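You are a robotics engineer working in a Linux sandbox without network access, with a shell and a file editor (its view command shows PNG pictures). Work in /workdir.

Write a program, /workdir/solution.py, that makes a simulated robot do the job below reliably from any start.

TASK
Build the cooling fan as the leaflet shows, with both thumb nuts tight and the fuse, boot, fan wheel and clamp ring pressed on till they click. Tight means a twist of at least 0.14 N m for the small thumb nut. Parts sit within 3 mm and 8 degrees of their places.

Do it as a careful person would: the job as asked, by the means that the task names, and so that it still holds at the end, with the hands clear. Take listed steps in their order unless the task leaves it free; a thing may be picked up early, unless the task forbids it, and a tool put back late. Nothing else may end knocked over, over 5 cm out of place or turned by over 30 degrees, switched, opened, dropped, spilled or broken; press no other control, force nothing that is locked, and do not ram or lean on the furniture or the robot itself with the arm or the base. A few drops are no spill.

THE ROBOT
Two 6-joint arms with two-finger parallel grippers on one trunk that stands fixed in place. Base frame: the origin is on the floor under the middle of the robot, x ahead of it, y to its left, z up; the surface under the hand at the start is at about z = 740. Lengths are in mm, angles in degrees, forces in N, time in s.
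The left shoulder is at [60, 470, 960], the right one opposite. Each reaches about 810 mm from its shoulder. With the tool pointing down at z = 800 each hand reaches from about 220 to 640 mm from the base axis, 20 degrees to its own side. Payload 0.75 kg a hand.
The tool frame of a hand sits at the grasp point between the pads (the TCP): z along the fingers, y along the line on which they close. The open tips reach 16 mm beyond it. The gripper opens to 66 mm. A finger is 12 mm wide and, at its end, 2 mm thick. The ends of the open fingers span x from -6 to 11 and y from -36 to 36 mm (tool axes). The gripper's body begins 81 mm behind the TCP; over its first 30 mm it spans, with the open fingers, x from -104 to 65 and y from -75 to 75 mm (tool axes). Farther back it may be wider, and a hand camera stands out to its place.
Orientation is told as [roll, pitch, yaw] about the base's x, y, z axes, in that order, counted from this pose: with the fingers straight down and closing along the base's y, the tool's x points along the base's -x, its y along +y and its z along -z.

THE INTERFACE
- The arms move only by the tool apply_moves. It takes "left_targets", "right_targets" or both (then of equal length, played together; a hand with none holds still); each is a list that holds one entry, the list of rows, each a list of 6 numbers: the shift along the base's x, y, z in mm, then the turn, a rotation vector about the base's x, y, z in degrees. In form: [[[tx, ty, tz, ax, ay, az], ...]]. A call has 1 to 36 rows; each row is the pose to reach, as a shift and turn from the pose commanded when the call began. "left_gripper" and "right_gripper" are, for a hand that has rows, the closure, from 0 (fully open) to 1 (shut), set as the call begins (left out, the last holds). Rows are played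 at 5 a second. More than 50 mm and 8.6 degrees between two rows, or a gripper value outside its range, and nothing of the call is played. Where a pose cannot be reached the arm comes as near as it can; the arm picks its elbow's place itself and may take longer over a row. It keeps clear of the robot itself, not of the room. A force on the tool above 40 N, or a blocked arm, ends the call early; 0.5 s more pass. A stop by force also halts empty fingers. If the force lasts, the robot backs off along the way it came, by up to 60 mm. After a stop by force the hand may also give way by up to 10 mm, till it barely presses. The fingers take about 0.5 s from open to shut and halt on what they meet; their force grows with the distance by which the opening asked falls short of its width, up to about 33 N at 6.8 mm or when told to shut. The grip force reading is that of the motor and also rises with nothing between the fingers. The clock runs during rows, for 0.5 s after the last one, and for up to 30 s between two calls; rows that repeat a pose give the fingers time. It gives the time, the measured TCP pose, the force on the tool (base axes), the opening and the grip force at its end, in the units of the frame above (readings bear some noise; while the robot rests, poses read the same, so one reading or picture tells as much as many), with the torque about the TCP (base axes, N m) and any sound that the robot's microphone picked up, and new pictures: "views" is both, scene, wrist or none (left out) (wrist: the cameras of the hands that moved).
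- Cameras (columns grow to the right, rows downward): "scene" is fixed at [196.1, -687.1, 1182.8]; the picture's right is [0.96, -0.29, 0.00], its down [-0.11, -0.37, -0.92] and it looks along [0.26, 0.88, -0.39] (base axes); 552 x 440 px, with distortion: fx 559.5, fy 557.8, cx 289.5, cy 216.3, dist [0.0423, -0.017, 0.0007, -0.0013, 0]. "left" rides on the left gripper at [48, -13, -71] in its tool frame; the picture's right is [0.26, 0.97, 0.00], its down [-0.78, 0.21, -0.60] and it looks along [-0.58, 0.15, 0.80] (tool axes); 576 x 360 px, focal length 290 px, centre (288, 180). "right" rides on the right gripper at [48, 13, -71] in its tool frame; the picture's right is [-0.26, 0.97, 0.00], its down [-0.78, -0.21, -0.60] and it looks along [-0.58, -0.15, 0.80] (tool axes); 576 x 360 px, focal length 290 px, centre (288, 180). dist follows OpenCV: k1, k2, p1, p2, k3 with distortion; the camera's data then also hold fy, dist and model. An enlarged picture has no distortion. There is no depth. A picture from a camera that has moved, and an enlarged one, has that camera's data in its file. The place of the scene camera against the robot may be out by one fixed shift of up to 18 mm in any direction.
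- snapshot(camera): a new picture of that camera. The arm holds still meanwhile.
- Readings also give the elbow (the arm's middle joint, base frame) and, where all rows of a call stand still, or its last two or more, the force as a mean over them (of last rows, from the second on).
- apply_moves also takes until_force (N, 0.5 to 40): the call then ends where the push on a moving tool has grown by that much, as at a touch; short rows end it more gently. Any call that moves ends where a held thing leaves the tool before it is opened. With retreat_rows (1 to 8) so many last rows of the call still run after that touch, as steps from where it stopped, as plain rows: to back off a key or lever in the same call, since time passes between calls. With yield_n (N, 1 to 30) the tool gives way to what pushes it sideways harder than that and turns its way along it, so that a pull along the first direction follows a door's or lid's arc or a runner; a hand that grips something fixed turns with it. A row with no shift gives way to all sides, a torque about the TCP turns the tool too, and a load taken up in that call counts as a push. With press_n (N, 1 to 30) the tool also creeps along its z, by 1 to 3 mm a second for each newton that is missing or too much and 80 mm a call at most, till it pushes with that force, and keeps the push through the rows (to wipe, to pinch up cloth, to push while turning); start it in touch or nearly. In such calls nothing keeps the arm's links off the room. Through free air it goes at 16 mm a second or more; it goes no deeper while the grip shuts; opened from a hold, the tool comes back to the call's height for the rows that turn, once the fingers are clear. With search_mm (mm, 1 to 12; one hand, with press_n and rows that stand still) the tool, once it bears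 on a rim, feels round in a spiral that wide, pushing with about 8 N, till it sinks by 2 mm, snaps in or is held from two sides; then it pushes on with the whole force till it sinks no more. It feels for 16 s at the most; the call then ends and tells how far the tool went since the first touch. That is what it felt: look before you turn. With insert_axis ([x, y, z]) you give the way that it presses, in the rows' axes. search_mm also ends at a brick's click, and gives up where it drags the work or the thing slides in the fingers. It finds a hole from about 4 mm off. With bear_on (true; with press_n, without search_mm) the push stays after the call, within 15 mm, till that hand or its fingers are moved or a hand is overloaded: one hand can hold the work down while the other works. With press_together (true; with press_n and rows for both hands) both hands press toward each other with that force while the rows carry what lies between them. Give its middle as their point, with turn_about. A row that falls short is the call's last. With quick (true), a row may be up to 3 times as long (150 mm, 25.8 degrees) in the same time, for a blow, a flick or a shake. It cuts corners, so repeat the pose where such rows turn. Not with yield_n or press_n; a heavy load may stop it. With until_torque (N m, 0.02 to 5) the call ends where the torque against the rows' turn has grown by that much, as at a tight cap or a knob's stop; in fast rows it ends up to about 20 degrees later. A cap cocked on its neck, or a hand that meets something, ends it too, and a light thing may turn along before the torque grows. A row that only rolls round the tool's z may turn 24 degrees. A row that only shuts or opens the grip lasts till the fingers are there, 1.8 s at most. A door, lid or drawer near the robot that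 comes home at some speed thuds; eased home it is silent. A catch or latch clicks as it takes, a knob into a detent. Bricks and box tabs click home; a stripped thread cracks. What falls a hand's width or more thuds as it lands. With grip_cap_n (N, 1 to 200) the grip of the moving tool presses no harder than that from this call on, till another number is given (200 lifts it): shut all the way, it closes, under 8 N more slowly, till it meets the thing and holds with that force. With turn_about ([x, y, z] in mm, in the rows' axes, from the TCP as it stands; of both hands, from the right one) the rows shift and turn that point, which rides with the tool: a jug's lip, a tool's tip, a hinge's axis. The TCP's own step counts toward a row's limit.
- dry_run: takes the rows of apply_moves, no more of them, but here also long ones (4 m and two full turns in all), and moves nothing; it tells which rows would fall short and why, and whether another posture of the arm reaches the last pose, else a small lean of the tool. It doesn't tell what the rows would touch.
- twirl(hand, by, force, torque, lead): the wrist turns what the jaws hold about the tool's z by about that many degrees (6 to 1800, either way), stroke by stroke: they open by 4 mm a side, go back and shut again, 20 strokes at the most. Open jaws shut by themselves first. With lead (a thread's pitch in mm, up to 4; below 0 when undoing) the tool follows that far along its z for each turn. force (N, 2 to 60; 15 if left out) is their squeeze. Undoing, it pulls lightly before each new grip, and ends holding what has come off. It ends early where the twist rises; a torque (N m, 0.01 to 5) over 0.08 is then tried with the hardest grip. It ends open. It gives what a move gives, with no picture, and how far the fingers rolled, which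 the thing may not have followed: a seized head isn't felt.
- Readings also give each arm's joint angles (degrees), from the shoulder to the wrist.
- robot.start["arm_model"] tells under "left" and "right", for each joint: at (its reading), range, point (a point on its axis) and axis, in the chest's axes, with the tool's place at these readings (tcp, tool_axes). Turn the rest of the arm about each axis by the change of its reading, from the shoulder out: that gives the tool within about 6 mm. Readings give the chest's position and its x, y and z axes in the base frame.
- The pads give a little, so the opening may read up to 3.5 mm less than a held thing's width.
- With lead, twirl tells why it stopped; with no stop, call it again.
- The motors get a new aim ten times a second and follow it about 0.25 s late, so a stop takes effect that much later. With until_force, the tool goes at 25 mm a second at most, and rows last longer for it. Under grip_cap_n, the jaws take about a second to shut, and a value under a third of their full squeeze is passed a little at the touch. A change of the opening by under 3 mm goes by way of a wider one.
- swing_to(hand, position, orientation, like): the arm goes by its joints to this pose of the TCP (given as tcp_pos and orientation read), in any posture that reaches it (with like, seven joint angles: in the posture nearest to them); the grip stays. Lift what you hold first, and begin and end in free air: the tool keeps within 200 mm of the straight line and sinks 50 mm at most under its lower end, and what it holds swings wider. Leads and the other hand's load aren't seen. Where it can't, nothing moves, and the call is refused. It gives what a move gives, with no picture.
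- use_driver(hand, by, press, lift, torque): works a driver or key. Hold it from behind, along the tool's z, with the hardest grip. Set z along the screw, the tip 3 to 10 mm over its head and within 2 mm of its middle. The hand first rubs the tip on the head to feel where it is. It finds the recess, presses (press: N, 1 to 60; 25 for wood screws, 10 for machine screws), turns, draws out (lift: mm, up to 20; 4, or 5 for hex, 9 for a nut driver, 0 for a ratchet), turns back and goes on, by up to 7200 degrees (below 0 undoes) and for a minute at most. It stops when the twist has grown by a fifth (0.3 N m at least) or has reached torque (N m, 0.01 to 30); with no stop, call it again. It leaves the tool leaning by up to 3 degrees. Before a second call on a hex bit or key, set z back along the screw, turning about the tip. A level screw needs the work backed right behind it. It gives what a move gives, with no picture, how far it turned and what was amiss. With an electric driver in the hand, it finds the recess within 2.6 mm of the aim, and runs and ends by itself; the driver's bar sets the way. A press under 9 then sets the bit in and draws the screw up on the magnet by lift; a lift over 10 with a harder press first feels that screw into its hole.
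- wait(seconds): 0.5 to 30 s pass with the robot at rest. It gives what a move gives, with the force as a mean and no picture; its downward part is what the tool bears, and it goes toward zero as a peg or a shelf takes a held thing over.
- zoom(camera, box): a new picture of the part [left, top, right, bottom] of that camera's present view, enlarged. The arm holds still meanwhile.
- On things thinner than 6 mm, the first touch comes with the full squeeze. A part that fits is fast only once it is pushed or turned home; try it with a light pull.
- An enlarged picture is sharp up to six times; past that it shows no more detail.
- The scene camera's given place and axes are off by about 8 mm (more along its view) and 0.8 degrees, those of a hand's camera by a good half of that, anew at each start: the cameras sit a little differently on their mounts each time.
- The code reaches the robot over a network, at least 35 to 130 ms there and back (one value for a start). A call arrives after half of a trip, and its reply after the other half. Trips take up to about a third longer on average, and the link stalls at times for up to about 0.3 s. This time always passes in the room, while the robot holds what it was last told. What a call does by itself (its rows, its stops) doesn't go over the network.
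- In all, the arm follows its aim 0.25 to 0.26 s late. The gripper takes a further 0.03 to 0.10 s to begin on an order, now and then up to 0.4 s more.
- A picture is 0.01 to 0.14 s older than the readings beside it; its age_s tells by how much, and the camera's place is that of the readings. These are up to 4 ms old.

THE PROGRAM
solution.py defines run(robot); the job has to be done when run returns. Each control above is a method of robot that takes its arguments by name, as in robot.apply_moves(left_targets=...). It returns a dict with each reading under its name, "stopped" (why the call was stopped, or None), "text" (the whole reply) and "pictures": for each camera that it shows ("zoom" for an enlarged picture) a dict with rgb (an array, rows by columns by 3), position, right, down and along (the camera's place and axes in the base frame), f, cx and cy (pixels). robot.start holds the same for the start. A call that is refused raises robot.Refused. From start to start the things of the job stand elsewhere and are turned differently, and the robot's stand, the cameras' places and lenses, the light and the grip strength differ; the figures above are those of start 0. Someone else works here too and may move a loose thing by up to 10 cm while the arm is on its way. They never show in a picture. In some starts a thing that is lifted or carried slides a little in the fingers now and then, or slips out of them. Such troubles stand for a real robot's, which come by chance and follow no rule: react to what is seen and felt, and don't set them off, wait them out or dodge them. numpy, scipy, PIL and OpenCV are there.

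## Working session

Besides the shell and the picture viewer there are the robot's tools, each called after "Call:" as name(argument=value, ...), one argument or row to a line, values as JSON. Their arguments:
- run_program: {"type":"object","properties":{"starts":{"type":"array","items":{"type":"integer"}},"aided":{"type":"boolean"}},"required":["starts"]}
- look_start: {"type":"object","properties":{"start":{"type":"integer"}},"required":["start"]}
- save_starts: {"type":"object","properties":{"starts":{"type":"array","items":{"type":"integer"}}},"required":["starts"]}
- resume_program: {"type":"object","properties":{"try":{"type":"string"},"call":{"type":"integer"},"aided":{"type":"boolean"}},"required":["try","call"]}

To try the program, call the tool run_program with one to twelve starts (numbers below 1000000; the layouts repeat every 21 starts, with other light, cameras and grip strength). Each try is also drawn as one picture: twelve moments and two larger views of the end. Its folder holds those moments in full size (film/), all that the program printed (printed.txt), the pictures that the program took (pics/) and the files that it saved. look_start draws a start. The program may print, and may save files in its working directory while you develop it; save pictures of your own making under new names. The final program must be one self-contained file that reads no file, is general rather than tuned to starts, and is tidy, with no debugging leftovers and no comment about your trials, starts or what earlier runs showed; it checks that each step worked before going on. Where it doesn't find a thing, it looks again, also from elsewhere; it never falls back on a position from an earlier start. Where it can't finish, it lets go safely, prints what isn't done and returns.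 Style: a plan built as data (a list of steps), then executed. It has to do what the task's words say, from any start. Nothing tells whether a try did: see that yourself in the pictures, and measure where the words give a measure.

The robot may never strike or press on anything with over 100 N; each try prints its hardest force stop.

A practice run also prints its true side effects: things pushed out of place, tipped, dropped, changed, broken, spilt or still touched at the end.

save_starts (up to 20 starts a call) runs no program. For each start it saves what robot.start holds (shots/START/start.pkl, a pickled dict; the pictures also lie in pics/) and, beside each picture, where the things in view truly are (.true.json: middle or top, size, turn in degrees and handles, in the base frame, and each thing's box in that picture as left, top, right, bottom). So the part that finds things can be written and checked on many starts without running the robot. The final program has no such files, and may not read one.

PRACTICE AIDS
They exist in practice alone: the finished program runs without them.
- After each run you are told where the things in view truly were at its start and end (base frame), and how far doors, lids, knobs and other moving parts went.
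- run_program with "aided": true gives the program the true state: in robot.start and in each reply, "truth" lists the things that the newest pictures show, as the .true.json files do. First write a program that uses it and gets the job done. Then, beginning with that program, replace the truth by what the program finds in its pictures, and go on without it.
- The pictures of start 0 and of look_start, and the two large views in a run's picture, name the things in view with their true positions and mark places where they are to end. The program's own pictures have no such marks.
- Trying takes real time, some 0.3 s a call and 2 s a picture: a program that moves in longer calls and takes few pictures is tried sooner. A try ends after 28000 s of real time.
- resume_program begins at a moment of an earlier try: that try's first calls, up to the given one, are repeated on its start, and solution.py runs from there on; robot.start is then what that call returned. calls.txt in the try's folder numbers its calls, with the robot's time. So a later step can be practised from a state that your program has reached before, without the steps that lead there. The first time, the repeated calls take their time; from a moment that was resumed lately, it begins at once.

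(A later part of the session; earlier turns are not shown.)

```bash
cd /workdir; cat src/75_take.py src/80_skills.py
```

```text
# ---------------------------------------------------------------------------
# Taking a part and putting it down
# ---------------------------------------------------------------------------

def read_slot(part, pose, picture, screens):
    """Look for the slot on the ends of a fuse or boot. Gives how the part's frame has to be turned to suit what is seen."""
    x, y = (grid.ravel() for grid in np.meshgrid(*[np.linspace(-3.8, 3.8, 31)] * 2))
    other_end, correction = shift(2 * part.shape.middle[2] * UP) @ turn(0, 180, 0), np.eye(4)
    for end in (np.eye(4), other_end):
        points = apply(pose @ end, np.c_[x, y, x * 0 - 0.2])
        if part.slot_seen or angle_between((pose @ end)[:3, 2], points[0] - picture.eye) > 62 or not picture.shows(points, screens).all():
            continue
        light = picture.colours(points).max(1) + 4
        dark = np.clip(0.85 - light / np.median(light), 0, 0.3)
        if dark[np.hypot(x, y) < 3].mean() > 0.03:
            part.slot_seen = True
            across, along = np.diag(np.cov([x, y], aweights=dark))
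            return end @ turn(0, 0, 90 * (across > along))
        correction = end @ other_end
    return correction


def inspect(world, arm, part, reach):
    """Look closely at a loose part and note how it lies. Gives whether it is there."""
    pictures = world.look((arm, part.cloud, reach))

    def fitted(guess):
        known = Fit(guess.pose, information=loosened(guess.information, 1.5, 2))
        fits = [refit(world, part, pictures, reach, fused(known, rest)) for rest in world.grounded(guess)]
        return fits[-1] if fits[-1].score > fits[0].score - 0.07 else fits[0]

    fit = fitted(part)
    if fit.score < CLEARLY_SEEN:
        fresh = fit_near(world, part.kind, np.r_[part.middle[:2], np.median(world.floor(part.cloud))], pictures, part)
        fresh = fitted(Part(part.kind, fresh.pose)) if fresh.score else fresh
        if fresh.score > fit.score + 0.08:
            fit, part.slot_seen = fresh, False
    if fit.score > 0.36:
        part.pose, part.information = fit.pose, fit.information
        if part.kind.slotted:
            part.pose = part.pose @ read_slot(part, part.pose, pictures[0], world.screens(part))
    return fit.score > 0.36


def keep_in_sight(world, arm, part, reach):
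    if not inspect(world, arm, part, reach):
        world.lose(part)
        raise Trouble(f"the {part.kind.name} isn't where it was", 0.7)


def measure_load(world, arm, viewers):
    """See how the part sits in the hand, in which it may have slid or swung. Gives whether it was seen."""
    part, pads = arm.part, arm.pose @ PADS
    cloud = apply(arm.pose @ arm.held, part.shape.cloud)
    pictures = world.look(*[(viewer, np.vstack([cloud, cloud - 15 * UP]), 7) for viewer in viewers])
    information = sureness((1.2, 0.5 * len(viewers), 1), (1.5, 4, 1.5), arm.pose)
    fit = refit(world, part, pictures, 4, Fit(part.pose, information=information))
    if fit.score < CLEARLY_SEEN:
        swung = [pads @ turn(0, angle, 0) @ inv(pads) @ part.pose for angle in range(-90, 91, 5)]
        starts = [pose for picture in pictures for _, pose in slide(part.shape, swung, picture, 10, 0.9, world.screens(part))[:3]]
        moved = best_fit(refit(world, part, pictures, 3, Fit(start, information=information / 6)) for start in starts)
        fit = moved if moved.score > fit.score + 0.06 else fit
    if fit.score > 0.36:
        part.pose, arm.held = fit.pose, inv(arm.pose) @ fit.pose
    return fit.score > 0.36


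def show_foot(world, arm):
    """Hold the foot of a fuse or boot up to the other hand's camera, to see how its slot runs."""
    viewer, part, options = arm.other, arm.part, []
    ways = np.array([turn(0, tilt, 0) @ turn(0, 0, spin) @ inv(arm.held) for tilt in (55, 70, 85) for spin in range(0, 360, 20)])
    for ahead, aside, azimuth in itertools.product((340, 420), (-90, 0, 90), range(10, 140, 20)):
        focus = apply(world.robot_base, (ahead, aside, 980))
        post, tools = aimed(viewer, focus, azimuth * arm.side, 0, 215), shift(focus) @ turn(0, 0, azimuth * arm.side) @ ways
        margins = np.minimum(joint_margin(arm.joints_for(tools)), min(joint_margin(viewer.joints_for(post)), 18))
        options += [(margin + tilt_of(tool @ arm.held) / 10 - norm(arm.joints_for(tool) - arm.joints) / 40, tool, post)
                    for margin, tool in zip(margins, tools) if margin > 2]
    for _, tool, post in sorted(options, key=lambda option: -option[0]):
        foot = apply(tool @ arm.held, 7 * spokes(1, 1))
        if (viewer.view_from(post, FULL_WIDTH).shows(foot, [(arm.shape(), tool)]).all()
                and ball_gap(arm.balls(arm.joints_for(tool)), viewer.balls(viewer.joints_for(post))) > 35):
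            travel(world, arm, arm.joints_for(tool))
            travel(world, viewer, viewer.joints_for(post), FULL_WIDTH, insist=False)
            world.pause()
            picture = viewer.zoom(part.cloud, 12)
            fit = refit(world, part, [picture], 12, Fit(part.pose, information=sureness(4, 3)))
            if fit.score > 0.3:
                arm.held = arm.held @ read_slot(part, fit.pose, picture, ())
            travel(world, viewer, home(viewer), insist=False)
            break
    part.needs_new_hold = not part.slot_seen


def reach_down(arm, tool):
    """Bring the open fingers around a part, ending early where they touch the bench."""
    arm.glide(backed(tool, 3.5), 5)
    free = arm.force[2]
    for _ in range(4):
        if arm.settle(tool @ PADS, PADS, 0.9, 1, np.array([1, 1, 0.8, 0.25, 0.25, 0.2])) < 0.9:
            break
        if arm.force[2] > min(free, 5) + 7:
            tool = shift(0, 0, (arm.pose @ PADS - tool @ PADS)[2, 3] + 0.5) @ tool
            arm.edge_toward(tool @ PADS, PADS, np.array([1, 1, 1, 0.25, 0.25, 0.2]))
            break


def grasp(world, part, move):
    arm, pinch, planned = move.arm, move.hold.pinch, move.start @ move.hold.pose

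    def start():
        return part.kind.twin(part.pose, move.start)

    def look(reach):
        keep_in_sight(world, arm, part, reach)
        change = norm(difference(start() @ move.hold.pose, planned) * (1, 1, 1, 0.7, 0.7, 0.7))
        if change > 14 or change > 2.5 and np.isinf(table_cost(arm, part.kind, move.hold, start(), world.obstacles(part))[0]):
            raise Trouble(f"the {part.kind.name} lies otherwise than it seemed", 0.4)

    travel(world, arm, arm.joints_for(backed(planned, HOVER)), FULL_WIDTH)
    for other in world.resting(part):
        if not other.fitted and gap(arm.shape(move.opening), planned, other.cloud)[1] < 9:
            inspect(world, arm, other, 8)
    look(14)
    arm.glide(backed(start() @ move.hold.pose, 18), width=move.opening)
    look(5)
    part.failed_grips.append(planned)
    reach_down(arm, start() @ move.hold.pose)
    arm.grip(0, grip_cap_n=6)
    arm.grip(0, grip_cap_n=200)
    if not -2.5 < arm.width - pinch.width < 0.4:
        arm.grip(move.opening)
        arm.glide(backed(arm.pose, HOVER))
        part.information = sureness(4, 6)
        keep_in_sight(world, arm, part, 20)
        raise Trouble(f"the fingers missed the {part.kind.name}")
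    part.failed_grips.clear()
    held = inv(arm.pose) @ start()
    arm.part, arm.pinch, arm.held = part, pinch, shift(0, -apply(held, pinch.point)[1], 0) @ held
    part.needs_new_hold = False


def pick(world, part, move):
    arm = move.arm
    grasp(world, part, move)
    arm.glide(shift(0, 0, 32) @ arm.pose, 10)
    measure_load(world, arm, [arm])
    if part.kind.slotted and not part.slot_seen:
        show_foot(world, arm)


def wiggle(arm, push):
    """Shove the held part to and fro on its studs while bearing down on it."""
    forces = [(3 * x, 3 * y, -push) for x, y in ((1, 0), (-1, 0), (0, 1), (0, -1), (0, 0)) for _ in range(2)]
    arm.follow([arm.joints] * len(forces), touching=True, strain=np.array([arm.strain(arm.held, force) for force in forces]))


def lower(arm, goal, stride, force, threaded=False, astray=np.inf):
    """Lower the held part to a pose, in steps that keep it in line. Gives how far above it the part was stopped."""
    push = 0.0
    while True:
        miss = (goal - arm.pose @ arm.held)[:3, 3]
        if -miss[2] < 0.5 or push > force or (push > 3 and norm(miss[:2]) > astray):
            return -miss[2]
        step = min(2.5 if push else stride, -miss[2])
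        if threaded and push > 3:
            wiggle(arm, push)
        else:
            aim = shift(*np.clip(miss[:2], -0.7, 0.7) * (push > 3), -miss[2] - step) @ goal
            arm.edge_toward(aim, arm.held, np.array([1, 1, 0.6, 0.3, 0.3, 0.3]), True, max(push - 1, 0))
        sunk = (goal - arm.pose @ arm.held)[2, 3] - miss[2]
        push = 1.3 * push + 1.5 if sunk < 0.3 * step else max(0.6 * push - 1.5, 0)


def release(world, arm):
    arm.part.pose, arm.part = arm.pose @ arm.held, None
    opening = arm.width + 7
    for _ in range(3):
        with contextlib.suppress(Stopped):
            arm.follow([arm.joints], touching=True)
            arm.grip(opening)
            break
    arm.glide(backed(arm.pose, HOVER), 12)


def put_down(world, arm, end):
    part, tool = arm.part, end @ inv(arm.held)
    travel(world, arm, arm.joints_for(shift(0, 0, 28) @ tool))
    measure_load(world, arm, [arm])
    if norm(rotvec(part.kind.twin(end, part.pose) @ inv(part.pose))) < 15:
        tool = part.kind.twin(end, part.pose) @ inv(arm.held)
    lowest = np.vstack([apply(tool @ arm.held, part.shape.cloud), apply(tool, arm.shape().cloud)])
    end = shift(0, 0, (ground(lowest) - lowest[:, 2]).max()) @ tool @ arm.held
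    arm.glide(shift(0, 0, 3) @ end @ inv(arm.held), 6)
    lower(arm, shift(0, 0, -3) @ end, 2, 2)
    release(world, arm)
    part.pose, part.information = placed(end, np.r_[part.pose[:2, 3], end[2, 3]]), sureness(2, 3)
    keep_in_sight(world, arm, part, 18)


def put_away(world, arm):
    """Put the held part down on a free spot, however it sits in the hand."""
    tools = np.array([shift(spot + UP * arm.part.shape.radius) @ leaning(heading(spot - arm.shoulder[:3, 3]), lean)
                      for spot in free_spots(world, arm.part) for lean in (0, 15, 30)])
    put_down(world, arm, tools[posture_cost(arm, tools).argmin()] @ arm.held)


def make_room(world, part, step):
    """Move a loose part that keeps the fingers from another one."""
    tree = cKDTree(part.cloud)
    gaps = {other: tree.query(other.cloud)[0].min() for other in world.resting(part) if not other.fitted}
    for other in sorted((other for other in gaps if gaps[other] < 45), key=gaps.get):
        move = plan_move(world, other, None)
        if move:
            pick(world, other, move)
            put_down(world, move.arm, move.end)
            return
    world.lose(part)
    raise Trouble(f"there is no way to take the {part.kind.name}", 3)


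# ---------------------------------------------------------------------------
# Setting a part on its seat, watched from the side by the other hand
# ---------------------------------------------------------------------------

TOE = shift(8.5, 0.0, FINGERTIP[2])


def post_watcher(world, arm, tools, points):
    """Put the other hand where it sees some points from the side while this one works through the tool poses."""
    watcher, focus = arm.other, points.mean(0)
    busy = np.vstack([arm.balls(joints) for joints in arm.joints_for(tools)])
    screens = [(arm.shape(), tools[0]), (BASE, world.base), *[(part.shape, part.pose) for part in world.parts if part.fitted]]
    own_view = heading(focus - (tools[0] @ arm.mount)[:3, 3])

    def cost(tool):
        view, awkward = watcher.view_from(tool, FULL_WIDTH), posture_cost(watcher, tool)
        if np.isinf(awkward) or ball_gap(watcher.balls(watcher.joints_for(tool)), busy) < 45 or tool[2, 3] < 110:
            return np.inf
        in_line = np.cos(np.radians(heading(focus - view.eye) - own_view))
        return awkward / 3 + 8 * in_line ** 2 + norm(focus - view.eye) / 60 + 8 * (1 - view.shows(points, screens).mean())

    posts = [facing(watcher, focus, swerve, slope, distance) for swerve in range(-75, 76, 15)
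             for slope in (18, 28) for distance in (230, 280, 340, 400)]
    costs, present = [cost(post) for post in posts], cost(watcher.pose)
    for index in np.argsort(costs)[:4]:
        if costs[index] + 1.2 >= present or travel(world, watcher, watcher.joints_for(posts[index]), FULL_WIDTH, insist=False):
            break


class Seating:
    """A held part on its way down to its seat."""

    def __init__(self, world, step, move):
        self.world, self.step, self.move, self.arm, self.part = world, step, move, move.arm, move.arm.part

    def above(self, height):
        return shift(0, 0, height) @ self.part.kind.twin(self.world.base @ self.step.seat, self.arm.pose @ self.arm.held)

    @property
    def miss(self):
        return difference(self.arm.pose @ self.arm.held, self.above(0))

    def measure(self):
        """Look at the part from both sides. Gives how far it has moved in the hand."""
        before = self.arm.held
        seen = measure_load(self.world, self.arm, [self.arm, self.arm.other])
        return norm(difference(self.part.kind.twin(self.arm.held, before), before) * (1, 1, 1, 0.4, 0.4, 0.4)) if seen else np.inf

    def arrive(self):
        world, arm, rise = self.world, self.arm, self.step.gates[0]
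        tools = [shift(0, 0, height) @ self.move.end @ inv(arm.held) for height in (rise + 5, rise + 18, 0)]
        travel(world, arm, arm.joints_for(tools[1]))
        post_watcher(world, arm, tools, apply(tools[0] @ arm.held, self.part.shape.cloud[::8]))
        moved = self.measure()
        if moved > 7:
            self.part.needs_new_hold = np.isinf(moved)
            raise Trouble(f"the {self.part.kind.name} has slid in the fingers", 0.5)
        lower(arm, self.above(rise + 7), 5, 2)
        self.measure()

    def line_up(self, gate, threaded):
        lower(self.arm, self.above(gate + 5), 9, self.step.force, threaded)
        lower(self.arm, self.above(gate + 2.5), 2.5, 2)
        for _ in range(4):
            if norm(self.miss[:2]) < 0.6 or self.miss[2] < gate - 1:
                break
            self.arm.edge_toward(self.above(self.miss[2] - 0.5), self.arm.held, SIDEWAYS, threaded)

    def pass_gate(self, gate, threaded):
        """Ease the part past a height at which it may catch. Gives whether it went."""
        force = self.step.force
        for _ in range(3 if threaded else 5):
            self.line_up(gate, threaded)
            lower(self.arm, self.above(gate - 4), 2.5, force, threaded, np.inf if threaded else 1.2)
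            if self.miss[2] < gate - 2.5:
                lower(self.arm, self.above(max(gate - 7, 0)), 2.5, force, True)
                if not threaded and self.miss[2] < gate - 3:
                    self.measure()
                if self.miss[2] < gate - 3 and norm(self.miss[:2]) < 3:
                    return True
            self.arm.glide(shift(0, 0, gate + 6 - self.miss[2]) @ self.arm.pose, 4)
            self.measure()
        return False

    def descend(self):
        for gate in self.step.gates:
            threaded = gate < self.step.gates[0]
            if self.miss[2] > gate - 3 and not self.pass_gate(gate, threaded) and not threaded:
                self.part.needs_new_hold, self.part.slot_seen = True, False
                raise Trouble(f"the {self.part.kind.name} doesn't go on", 2)
        lower(self.arm, self.above(-0.5 if self.step.clicks else self.move.let_go + 1), 9.0, self.step.force, True)
        release(self.world, self.arm)


def plan_tamp(world, part, drop):
    """The arm and the tool pose with which the fingertips can press a part down by some way."""
    height, opening = part.kind.crown
    cloud, crown = world.obstacles(part), shift(apply(part.pose, height * UP))
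    tools = np.array([crown @ leaning(azimuth, lean) @ inv(TOE) for azimuth in range(-120, 121, 10) for lean in range(0, 66, 5)])
    options = sorted(((cost, arm, tool) for arm in world.arms for cost, tool in zip(posture_cost(arm, tools), tools)),
                     key=lambda option: option[0])
    for cost, arm, tool in options:
        if np.isfinite(cost + posture_cost(arm, backed(tool, HOVER))):
            ways = [backed(tool, HOVER), backed(tool, 15), tool, shift(0, 0, -drop) @ tool]
            if min(*hand_gaps(arm, opening, ways, cloud), gap(arm.shape(opening), shift(0, 0, 3) @ tool, part.cloud)[1]) > 0.5:
                return arm, tool
    raise Trouble(f"the fingers don't reach the {part.kind.name}", 2)


def check_seat(world, part, step):
    """See where a part that is on its studs or shaft has come to rest. Gives how far it stands proud."""
    seat = part.kind.twin(world.base @ step.seat, part.pose)
    height = max(part.pose[2, 3] - seat[2, 3], 0) + 4
    for height in (height, step.gates[0]):
        part.pose = seat
        pictures = world.look(*[(arm, np.vstack([part.cloud, part.cloud + height * UP]), 8) for arm in world.arms])
        fit = fit_over(world, part, pictures, seat, height)
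        if fit.score > SEEN:
            part.pose = part.kind.twin(fit.pose, seat)
            return (part.cloud - apply(seat, part.shape.cloud))[:, 2].max()
    world.lose(part)
    raise Trouble(f"the {part.kind.name} isn't on its seat")


def bed_down(world, part, step):
    """Check a part that has been let go over its seat, and press it down if it needs that. Gives whether it is home."""
    def is_home():
        heard = any(arm.clicks for arm in world.arms) or part.tamps > 1
        return check_seat(world, part, step) < 2 + 0.3 * min(part.tamps, 3) and (heard or not step.clicks)

    if min(norm(arm.pose[:3, 3] - part.middle) for arm in world.arms) < 120 and is_home():
        return True
    drop = max(part.pose[2, 3] - step.seat[2, 3], 0)
    arm, tool = plan_tamp(world, part, min(drop, 10))
    travel(world, arm, arm.joints_for(backed(tool, HOVER)), part.kind.crown[1] + 20)
    post_watcher(world, arm, [backed(tool, HOVER), tool], part.cloud[::8])
    crown = apply(part.pose, part.kind.crown[0] * UP)
    if is_home():
        return True
    tool, arm.held = shift(apply(part.pose, part.kind.crown[0] * UP) - crown) @ tool, TOE
    part.tamps += 1
    arm.glide(backed(tool, 6), 6)
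    arm.settle(shift(0, 0, 3.5) @ tool @ TOE, TOE, 0.8)
    arm.grip(part.kind.crown[1], grip_cap_n=6)
    lower(arm, shift(0, 0, -min(drop, 10) - 1.5) @ tool @ TOE, 2.5, min(step.force + 2 * part.tamps, 16))
    arm.glide(backed(arm.pose, 4), 4)
    arm.glide(backed(arm.pose, HOVER), 12, part.kind.crown[1] + 8)
    arm.grip(part.kind.crown[1] + 20, grip_cap_n=200)
    return False


def is_threaded(world, part, step):
    miss = difference(part.pose, part.kind.twin(world.base @ step.seat, part.pose))
    return not world.holder(part) and norm(miss[:2]) < 4.5 and -4 < miss[2] < step.gates[0] - 1 and norm(miss[3:]) < 20


def fit_part(world, step):
    """Do the next thing that brings the part of a step onto its seat. Gives whether it is there."""
    parts = [part for part in world.parts if part.kind is step.kind and not part.fitted]
    for arm in world.arms:
        if arm.part and arm.part not in parts:
            put_away(world, arm)
    if not parts:
        search(world, step)
        return False
    part = min(parts, key=lambda part: (not world.holder(part), len(part.failed_grips) // 2, norm(part.middle - step.seat[:3, 3])))
    threaded, holder = is_threaded(world, part, step), world.holder(part)
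    if threaded and part.tamps < 4:
        part.fitted = bed_down(world, part, step)
        return part.fitted
    move = plan_move(world, part, step)
    if not move:
        put_away(world, holder) if holder else make_room(world, part, step)
    elif threaded:
        part.tamps = 0
        grasp(world, part, move)
        Seating(world, step, move).descend()
    elif not holder:
        pick(world, part, move)
    elif move.is_last:
        seating = Seating(world, step, move)
        seating.arrive()
        seating.descend()
    else:
        put_down(world, holder, move.end)
    return False
```

```bash
cd /workdir; cat src/85_nuts.py src/90_run.py dev/harness.py dev/truth.py dev/fake.py
```

```text
# ---------------------------------------------------------------------------
# Running a nut down: the hand swings about the stud, stroke by stroke
# ---------------------------------------------------------------------------

KNURL = NUT.pinches[0]
NUT_OPENING = KNURL.width + 7
STROKE_STEP = 7.5
SQUEEZE = 22
PITCH = 0.8
THREAD = 360 * 5 / PITCH


def plan_strokes(world, part, seat):
    """The arm and the tool poses, in the seated nut's frame, of the best clockwise stroke."""
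    cloud, options = world.obstacles(part), []
    cloud = cloud[cloud[:, 2] > 40]
    for arm, lean in itertools.product(world.arms, range(0, 66, 5)):
        arc = np.array([shift(KNURL.point) @ leaning(azimuth, lean) @ inv(PADS) for azimuth in np.arange(360, 0, -STROKE_STEP)])
        joints = arm.joints_for(seat @ arc)
        free = (joint_margin(joints) > 6) & (abs(joints - np.roll(joints, 1, 0)).max(1) < 2 * STROKE_STEP)
        free[free] = [min(gap(arm.shape(NUT_OPENING), seat @ tool, cloud)) > 2 for tool in arc[free]]
        for usable, run in itertools.groupby(np.tile(np.arange(len(arc)), 2), free.__getitem__):
            run = list(run)
            spare = max(len(run) - 25, 0)
            run = run[spare // 2:len(run) - (spare + 1) // 2]
            if usable and len(run) > 3:
                options.append((len(run) * (1 - lean / 160), arm, arc[run]))
    if not options:
        raise Trouble("there is no room to turn the nut")
    return max(options, key=lambda option: option[0])[1:]



def tighten(world, step):
    """Turn a nut till the fingers slip on it, at a squeeze that holds well over the twist that is asked for."""
    seat = world.base @ step.seat
    nut = min((part for part in world.parts if part.kind is NUT), key=lambda part: norm(part.middle - seat[:3, 3]))
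    arm, arc = plan_strokes(world, nut, seat)
    sweep, twists = STROKE_STEP * (len(arc) - 1), []

    def tools():
        return placed(seat, nut.pose[:3, 3]) @ arc

    def look():
        pictures = world.look((arm, nut.cloud, 15))
        on_stud = placed(nut.pose, np.r_[(world.base @ step.seat)[:2, 3], nut.pose[2, 3]])
        fit = refit(world, nut, pictures, 3, Fit(upright(on_stud, on_stud[2, 3]), information=sureness((0.5, 0.5, 1), 0.3)))
        if fit.score > 0.36:
            nut.pose = fit.pose

    travel(world, arm.other, home(arm.other))
    travel(world, arm, arm.joints_for(backed(tools()[0], 25)), NUT_OPENING)
    look()
    arm.glide(tools()[0], 8)
    while nut.turned < 2 * THREAD:
        arm.settle(tools()[0] @ PADS, PADS, 1.8, 2, np.array([1, 1, 0.7, 0.2, 0.2, 0.1]))
        joints = arm.joints_for(tools())
        arm.follow([arm.joints, arm.joints, *joint_path(joints, 110)], 0, True, quick=True, grip_cap_n=SQUEEZE)
        twists.append(arm.torque[2])
        gripped = abs(arm.width - KNURL.width + 1) < 2.5
        arm.follow([arm.joints, *joint_path(joints[::-1], 110)], NUT_OPENING, quick=True, grip_cap_n=200)
        if not gripped:
            raise Trouble("the fingers missed the thumb nut")
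        nut.turned += sweep
        nut.pose = upright(nut.pose, max(nut.pose[2, 3] - PITCH * sweep / 360, seat[2, 3]))
        if len(twists) % 4 == 0:
            look()
        is_stiff = len(twists) > 6 and min(twists[-3:]) > np.percentile(twists, 30) + 0.07
        if nut.pose[2, 3] - seat[2, 3] < 1.3 and nut.turned > THREAD + (0 if is_stiff else 720):
            arm.glide(backed(arm.pose, HOVER))
            return True
    raise Trouble("the thumb nut doesn't go down", np.inf)


# ---------------------------------------------------------------------------
# The plan, as the leaflet shows it
# ---------------------------------------------------------------------------

PLAN = [
    Step("put a grommet on the left stud", fit_part, GROMMET, shift(AXIS_X, STUD_Y, 18), (67,), 14, slides=8),
    Step("put a grommet on the right stud", fit_part, GROMMET, shift(AXIS_X, -STUD_Y, 18), (67,), 14, slides=8),
    Step("put the silver bracket on the studs", fit_part, SILVER, shift(AXIS_X, 0, 28), (57, 42), 8, slides=24),
    Step("put the stator on the studs", fit_part, STATOR, shift(AXIS_X, 0, 40), (45, 30), 6.5, slides=20),
    Step("set the rotor into the stator", fit_part, ROTOR, shift(AXIS_X, 0, 29.5), (17,), 6.5, slides=4),
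    Step("put the collar on the shaft", fit_part, COLLAR, shift(AXIS_X, 0, 56.4), (55,), 8, slides=30),
    Step("put the gold bracket on", fit_part, GOLD, shift(AXIS_X, 0, 56), (46, 29, 14), 8, slides=4),
    Step("start a thumb nut on the left stud", fit_part, NUT, shift(AXIS_X, STUD_Y, 79), (6,), 6.5),
    Step("tighten the left thumb nut", tighten, NUT, shift(AXIS_X, STUD_Y, 74)),
    Step("start a thumb nut on the right stud", fit_part, NUT, shift(AXIS_X, -STUD_Y, 79), (6,), 6.5),
    Step("tighten the right thumb nut", tighten, NUT, shift(AXIS_X, -STUD_Y, 74)),
    Step("press the fuse on the left tab", fit_part, FUSE, shift(26, 11, 64), (7,), 10, clicks=True),
    Step("press the boot on the right tab", fit_part, BOOT, shift(26, -11, 64), (7,), 10, clicks=True),
    Step("press the fan wheel on the shaft", fit_part, WHEEL, shift(AXIS_X, 0, 90), (22,), 10, clicks=True),
    Step("press the clamp ring on the wheel", fit_part, RING, shift(AXIS_X, 0, 122), (9,), 10, clicks=True),
]


def recover(world):
    """Come clear of the bench, and see whether the hands still hold what they did."""
    world.pause(1.0)
    for arm in world.arms:
        if arm.part and arm.width < 1.2:
            world.lose(arm.part)
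            arm.part = None
        for attempt in range(8):
            if room_at(arm, arm.joints, arm.width, world.obstacles()) > 10:
                break
            with contextlib.suppress(Trouble):
                if not arm.part and attempt == 0:
                    arm.grip(arm.width + 6, grip_cap_n=200)
                arm.glide(shift(0, 0, 14) @ arm.pose if arm.part else backed(arm.pose, 14), 6)
        if not arm.order_is_known:
            with contextlib.suppress(Trouble):
                arm.swing_to(raised(arm, arm.joints, arm.pose[2, 3] + 20))


def carry_out(world, step):
    """Work on a step till it is done; gives the last trouble if there has been too much of it."""
    patience, trouble = 12.0, Trouble("it takes too long")
    for arm in world.arms:
        arm.clicks = 0
    while patience > 0:
        patience -= 0.15
        try:
            if step.action(world, step):
                return None
        except Trouble as error:
            patience, trouble = patience - error.weight, error
            recover(world)
    return trouble


def get_ready(world, _):
    for arm in world.arms:
        arm.swing_to(home(arm))
    find_kit(world)
    for arm in world.arms:
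        calibrate(world, arm)
    return True


def withdraw(world):
    """Put down what is held and take the hands clear."""
    for arm in world.arms:
        for _ in range(3):
            try:
                if arm.part:
                    put_away(world, arm)
                travel(world, arm, home(arm))
                break
            except Trouble:
                recover(world)


def run(robot):
    world = World(robot)
    steps = [Step("find the fan's base", get_ready, None, np.eye(4)), *PLAN]
    for done, step in enumerate(steps):
        trouble = carry_out(world, step)
        if trouble:
            print(f"Giving up, as {trouble}. Not done:", "; ".join(step.task for step in steps[done:]))
            break
    else:
        print("The fan is built.")
    withdraw(world)

# ======== dev harness ========
import pickle,os,time,glob,traceback
np.set_printoptions(precision=2,suppress=True,linewidth=200)
_LOG=open('log.txt','w'); _S=dict(n=0,clock=0,img=0,t0=time.time(),world=None,truth=[])
def log(*a): print('[%d %.0f %.0f]'%(_S['n'],_S['clock'],time.time()-_S['t0']),*a,file=_LOG,flush=True)
class Proxy:
    def __init__(s,r): s._r=r; s.start=r.start; s.Refused=r.Refused
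    def __getattr__(s,k):
        f=getattr(s._r,k)
        def g(**kw):
            _S['n']+=1; r=f(**kw); _S['clock']=r.get('clock',_S['clock'])
            if r.get('truth'): _S['truth']=r['truth']
            if k not in('zoom','snapshot'):
                extra=[l for l in r['text'].split('\n') if not l.startswith(('clock','left_','right_','chest','left joints','right joints'))]
                if extra: log('   TEXT',k,extra)
            return r
        return g
def overlay(pic,items):
    im=(255*(pic.rgb/255.)**.7).astype(np.uint8)
    for sh,pose,col,scr in items:
        for p in trace(sh,pose,pic,scr).pixels: cv2.circle(im,(int(p[0]*16),int(p[1]*16)),12,col,-1,cv2.LINE_AA,4)
    return im
def keep(tag,ims):
    os.makedirs('o',exist_ok=True); _S['img']+=1
    cv2.imwrite('o/%03d_%s.jpg'%(_S['img'],tag.replace(' ','_')),np.hstack(ims)[...,::-1],[1,90]); return 'o%03d'%_S['img']
def wrapf(owner,name):
    def deco(w):
        f=owner[name] if isinstance(owner,dict) else getattr(owner,name)
        g=lambda *a,**k: w(f,*a,**k)
        owner.__setitem__(name,g) if isinstance(owner,dict) else setattr(owner,name,g)
    return deco
def ps(T): return '%s tilt %s yaw %.1f'%(T[:3,3],np.degrees(T[:2,2]).round(1),heading(T[:3,0]))
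def slim(p):
    q=copy.copy(p); q.smooth=None; q.fields={}; q.screens=[]; d=dict(q.__dict__); return d
G=globals()
@wrapf(G,'refit')
def _(f,world,part,pictures,reach,prior):
    b=part.pose; r=f(world,part,pictures,reach,prior); scr=[(world.bench,np.eye(4))]+world.solids(part)
    o=keep(part.kind.name,[overlay(p,[(part.shape,r.pose,(255,0,255),scr),(BASE,world.base,(0,255,255),world.solids())]) for p in pictures])
    pickle.dump(dict(pics=[slim(p) for p in pictures],before=b,after=r.pose,state=state_of(world),part=world.parts.index(part)),open('o/%s.pkl'%o[1:],'wb'))
    log(' refit',o,part.kind.name,'sc %.2f sh %.2f gr %.1f'%(r.score,r.share,100*r.grown),ps(r.pose),'moved',difference(r.pose,b)); return r
@wrapf(World,'take_bearings')
def _(f,world,arm,pictures):
    b=arm.pose; r=f(world,arm,pictures); log('  bearings',arm.name,r and '%.2f'%r.score,difference(arm.pose,b)); return r
@wrapf(World,'track_base')
def _(f,world,pic):
    r=f(world,pic)
    if r: log('  BASE MOVED',ps(world.base))
    return r
@wrapf(Arm,'edge_toward')
def _(f,arm,goal,point,weights,touching=False,push=0):
    b=difference(arm.pose@point,goal); f(arm,goal,point,weights,touching,push); P=arm.pose@point; log('    edge',P[:3,3].round(1),difference(P,goal)[3:].round(1),'p%.0f F'%push,arm.force.round().astype(int),arm.width)
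_REC=open('rec.pkl','wb')
@wrapf(Arm,'follow')
def _(f,arm,path,width=None,touching=False,strain=0.0,**k):
    b=dict(n=_S['n'],arm=arm.name,q0=arm.joints,o0=arm.ordered,s0=arm.slack,fr=arm.friction,path=np.array(path),touching=touching,strain=strain,part=arm.part and arm.part.kind.name)
    f(arm,path,width,touching,strain,**k); pickle.dump(dict(b,q1=arm.joints,o1=arm.ordered,F=arm.force,T=arm.torque),_REC); _REC.flush()
@wrapf(G,'wiggle')
def _(f,arm,push):
    f(arm,push); log('    wiggle',(arm.pose@arm.held)[:3,3].round(1),'p%.0f F'%push,arm.force.round().astype(int),arm.width)
@wrapf(Arm,'glide')
def _(f,arm,goal,*a,**k):
    f(arm,goal,*a,**k); log('    glide',goal[:3,3],'miss',difference(arm.pose,goal),'F',arm.force)
@wrapf(Arm,'grip')
def _(f,arm,width,*a,**k):
    b=arm.pose; f(arm,width,*a,**k); log('  grip %.1f ->'%width,arm.width,arm.reply[arm.name+'_grasp_force'],'moved',difference(arm.pose,b))
@wrapf(G,'travel')
def _(f,world,arm,goal,*a,**k):
    r=f(world,arm,goal,*a,**k); log('  travel',arm.name,goal.round(),r); return r
@wrapf(G,'plan_move')
def _(f,world,part,*a,**k):
    m=f(world,part,*a,**k); p,q=m.start@m.hold.pose,m.end@m.hold.pose
    log('PLAN',part.kind.name,part.middle.round(),m.arm.name,m.hold.pinch.point,'az %d lean %d'%(heading(p[:3,2]),180-tilt_of(p)),'->',m.end[:3,3].round(),'az %d lean %d'%(heading(q[:3,2]),180-tilt_of(q)),m.arm.joints_for(q).round(),m.let_go); return m
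def state_of(w):
    return dict(base=w.robot_base,fan=w.base,parts=[(p.kind.name,{k:v for k,v in p.__dict__.items() if k!='kind'}) for p in w.parts],
      arms=[({k:v for k,v in a.__dict__.items() if k not in('robot','other','part','lens','reply')},w.parts.index(a.part) if a.part else None) for a in w.arms])
def ckey(r): return '/workdir/ckpt/%s_%s_%s.pkl'%(r['clock'],'_'.join(map(str,r['left_tcp_pos'])),'_'.join(map(str,r['right_tcp_pos'])))
def checkpoint(w,tag,extra=None):
    w.pause(); os.makedirs('/workdir/ckpt',exist_ok=True); pickle.dump((state_of(w),tag,extra),open(ckey(w.arms[0].reply),'wb')); log('CHECKPOINT',tag,'call',_S['n']+_S.get('n0',0))
    pickle.dump(_S['n']+_S.get('n0',0),open(ckey(w.arms[0].reply)+'.n','wb'))
def restore(w):
    v=lambda f:np.array(os.path.basename(f)[:-4].split('_'),float)
    f=min(glob.glob('/workdir/ckpt/*.pkl'),key=lambda f:(max(norm(v(f)-v(ckey(w.robot.start))),.6),-os.path.getmtime(f)))
    st,tag,extra=pickle.load(open(f,'rb')); K={k.name:k for k in KIT}; _S['n0']=pickle.load(open(f+'.n','rb'))
    w.place_base(st.get('fan',np.eye(4))); w.robot_base=st['base']; w.parts=[Part(K[n],**d) for n,d in st['parts']]
    for a,(d,i) in zip(w.arms,st['arms']): a.__dict__.update(d); a.part=None if i is None else w.parts[i]
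    return tag,extra
def logtruth(kind):
    for t in _S['truth']:
        if NAMES.get(t['name']) is kind: log('  TRUTH',t['name'],np.array(t['centre'])+_S['world'].robot_base[:3,3],t['yaw'],t['tilt'],np.array(t['foot_top_z'])-752)
def dev_start(robot):
    robot=Proxy(robot)
    if robot.start['clock']>0: robot.start['pictures']=pickle.load(open('/workdir/shots/0/start.pkl','rb'))['pictures']
    w=_S['world']=World(robot)
    if robot.start['clock']>0: return (w,*restore(w))
    T=robot.start['truth']; w.place_kit(true_kit(T)); w.parts=true_parts(T)
    for a in w.arms: a.swing_to(home(a))
    for a in w.arms:
        raws=[robot.start['pictures'][a.name]]; views=[]
        for az,sl,d in ((-15,36,370),(20,30,320),(0,22,260)):
            travel(w,a,a.joints_for(aimed(a,np.array([0,0,60.]),heading(-a.shoulder[:3,3])+az*a.side,sl,d))); w.pause()
            raws.append(robot.snapshot(camera=a.name)['pictures'][a.name]); views.append(a.joints)
        a.find_mount(raws); now=a.joints
        for raw,a.joints in zip(raws[1:],views): a.forget(150); w.take_bearings(a,[a.picture(raw)])
        a.joints=now; a.feel_friction(); log('friction',a.friction)
    checkpoint(w,0); return w,0,None

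NAMES={"rubber grommet":GROMMET,"silver bearing bracket":SILVER,"motor stator":STATOR,"motor rotor":ROTOR,"nylon collar":COLLAR,"gold bearing bracket":GOLD,"small thumb nut":NUT,"red thermal fuse":FUSE,"blue terminal boot":BOOT,"fan wheel":WHEEL,"clamp ring":RING}
def true_kit(T):
    F=[t for t in T if t['name']=='fan bracket'][0]['centre']; return shift(F[0],F[1],752)
def true_parts(T):
    K=inv(true_kit(T)); out=[]
    for t in T:
        k=NAMES.get(t['name'])
        if not k: continue
        yaw=t['yaw']+(90 if k in(SILVER,GOLD,STATOR,FUSE,BOOT) else 0); tilt=t['tilt'] if t['tilt']>50 or k is STATOR else 0
        out.append(Part(k,K@shift(t['centre'])@turn(0,0,yaw)@turn(0,min(tilt,15) if k is STATOR else tilt,0)@shift(-k.shape.middle)))
    return out
"""kinematic stand-in for the robot, to smoke-test solution.py offline"""
import sys,pickle,os,numpy as np,runpy
os.makedirs('/tmp/fake',exist_ok=True); os.chdir('/tmp/fake')
sys.path.insert(0,'/workdir/dev'); import lib as L
class Fake:
    Refused=RuntimeError
    def __init__(s,start):
        s.start=pickle.load(open(f'/workdir/shots/{start}/start.pkl','rb')); s.start['truth']=L.truths(start); s.t=0; s.w=dict(left=65.9,right=65.9); s.T={}
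        for h in s.w:
            T=L.shift(s.start[h+'_tcp_pos']); T[:3,:3]=L.Rotation.from_euler('xyz',s.start[h+'_orientation'],degrees=True).as_matrix(); s.T[h]=T
    def reply(s):
        r={k:v for k,v in s.start.items() if k!='pictures'}; r['clock']=round(s.t,1); r['text']=''
        r['text']='clock'
        for h in s.w: r[h+'_tcp_pos']=s.T[h][:3,3].round(1).tolist(); r[h+'_orientation']=L.Rotation.from_matrix(s.T[h][:3,:3]).as_euler('xyz',degrees=True); r[h+'_gripper_width']=s.w[h]
        return r
    def wait(s,seconds): s.t+=seconds; return s.reply()
    def swing_to(s,hand,position,orientation,like):
        T=L.shift(position); T[:3,:3]=L.Rotation.from_euler('xyz',orientation,degrees=True).as_matrix(); s.T[hand]=T; s.t+=2; return s.reply()
    def apply_moves(s,**k):
        for h in s.w:
            if h+'_targets' in k:
                rows=k[h+'_targets'][0]; s.T[h]=L.nudged(s.T[h],np.array(rows[-1])); s.t+=.6+.2*len(rows)
                if h+'_gripper' in k: s.w[h]=max(66*(1-k[h+'_gripper']),s.grasp())
        return s.reply()
    def grasp(s): return 14.5
    def snapshot(s,camera): return dict(pictures={camera:s.start['pictures'][camera]},text='')
    def zoom(s,camera,box):
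        p=dict(s.start['pictures'][camera]); z=576/(box[2]-box[0]); p.update(f=p['f']*z,cx=(288-box[0])*z,cy=(180-box[1])*z); return dict(pictures=dict(zoom=p),text='')
if __name__=='__main__':
    import types; m=types.ModuleType('sol2'); sys.modules['sol2']=m; exec(compile(open('/workdir/solution.py').read(),'/workdir/solution.py','exec'),m.__dict__)
    f=m.refine
    def refine(shape,pose,pictures,prior,slop=2,screens=(),anchor=None,**k):
        f(shape,pose,pictures,prior,slop,screens,anchor,**k); return m.Fit(pose if anchor is None else anchor,.8,1,prior+m.sureness(.3,.3))
    m.refine=refine; m.USUAL_FRICTION*=.02; m.USUAL_SAG*=0; m.ckey=lambda r:'/tmp/fake/ck.pkl'
    R=Fake(int(sys.argv[1])); pk=m.pick
    def pick(w,p,mv): R.grasp=lambda:mv.hold.pinch.width-1.5; return pk(w,p,mv)
    m.pick=pick; m.run(R)
```

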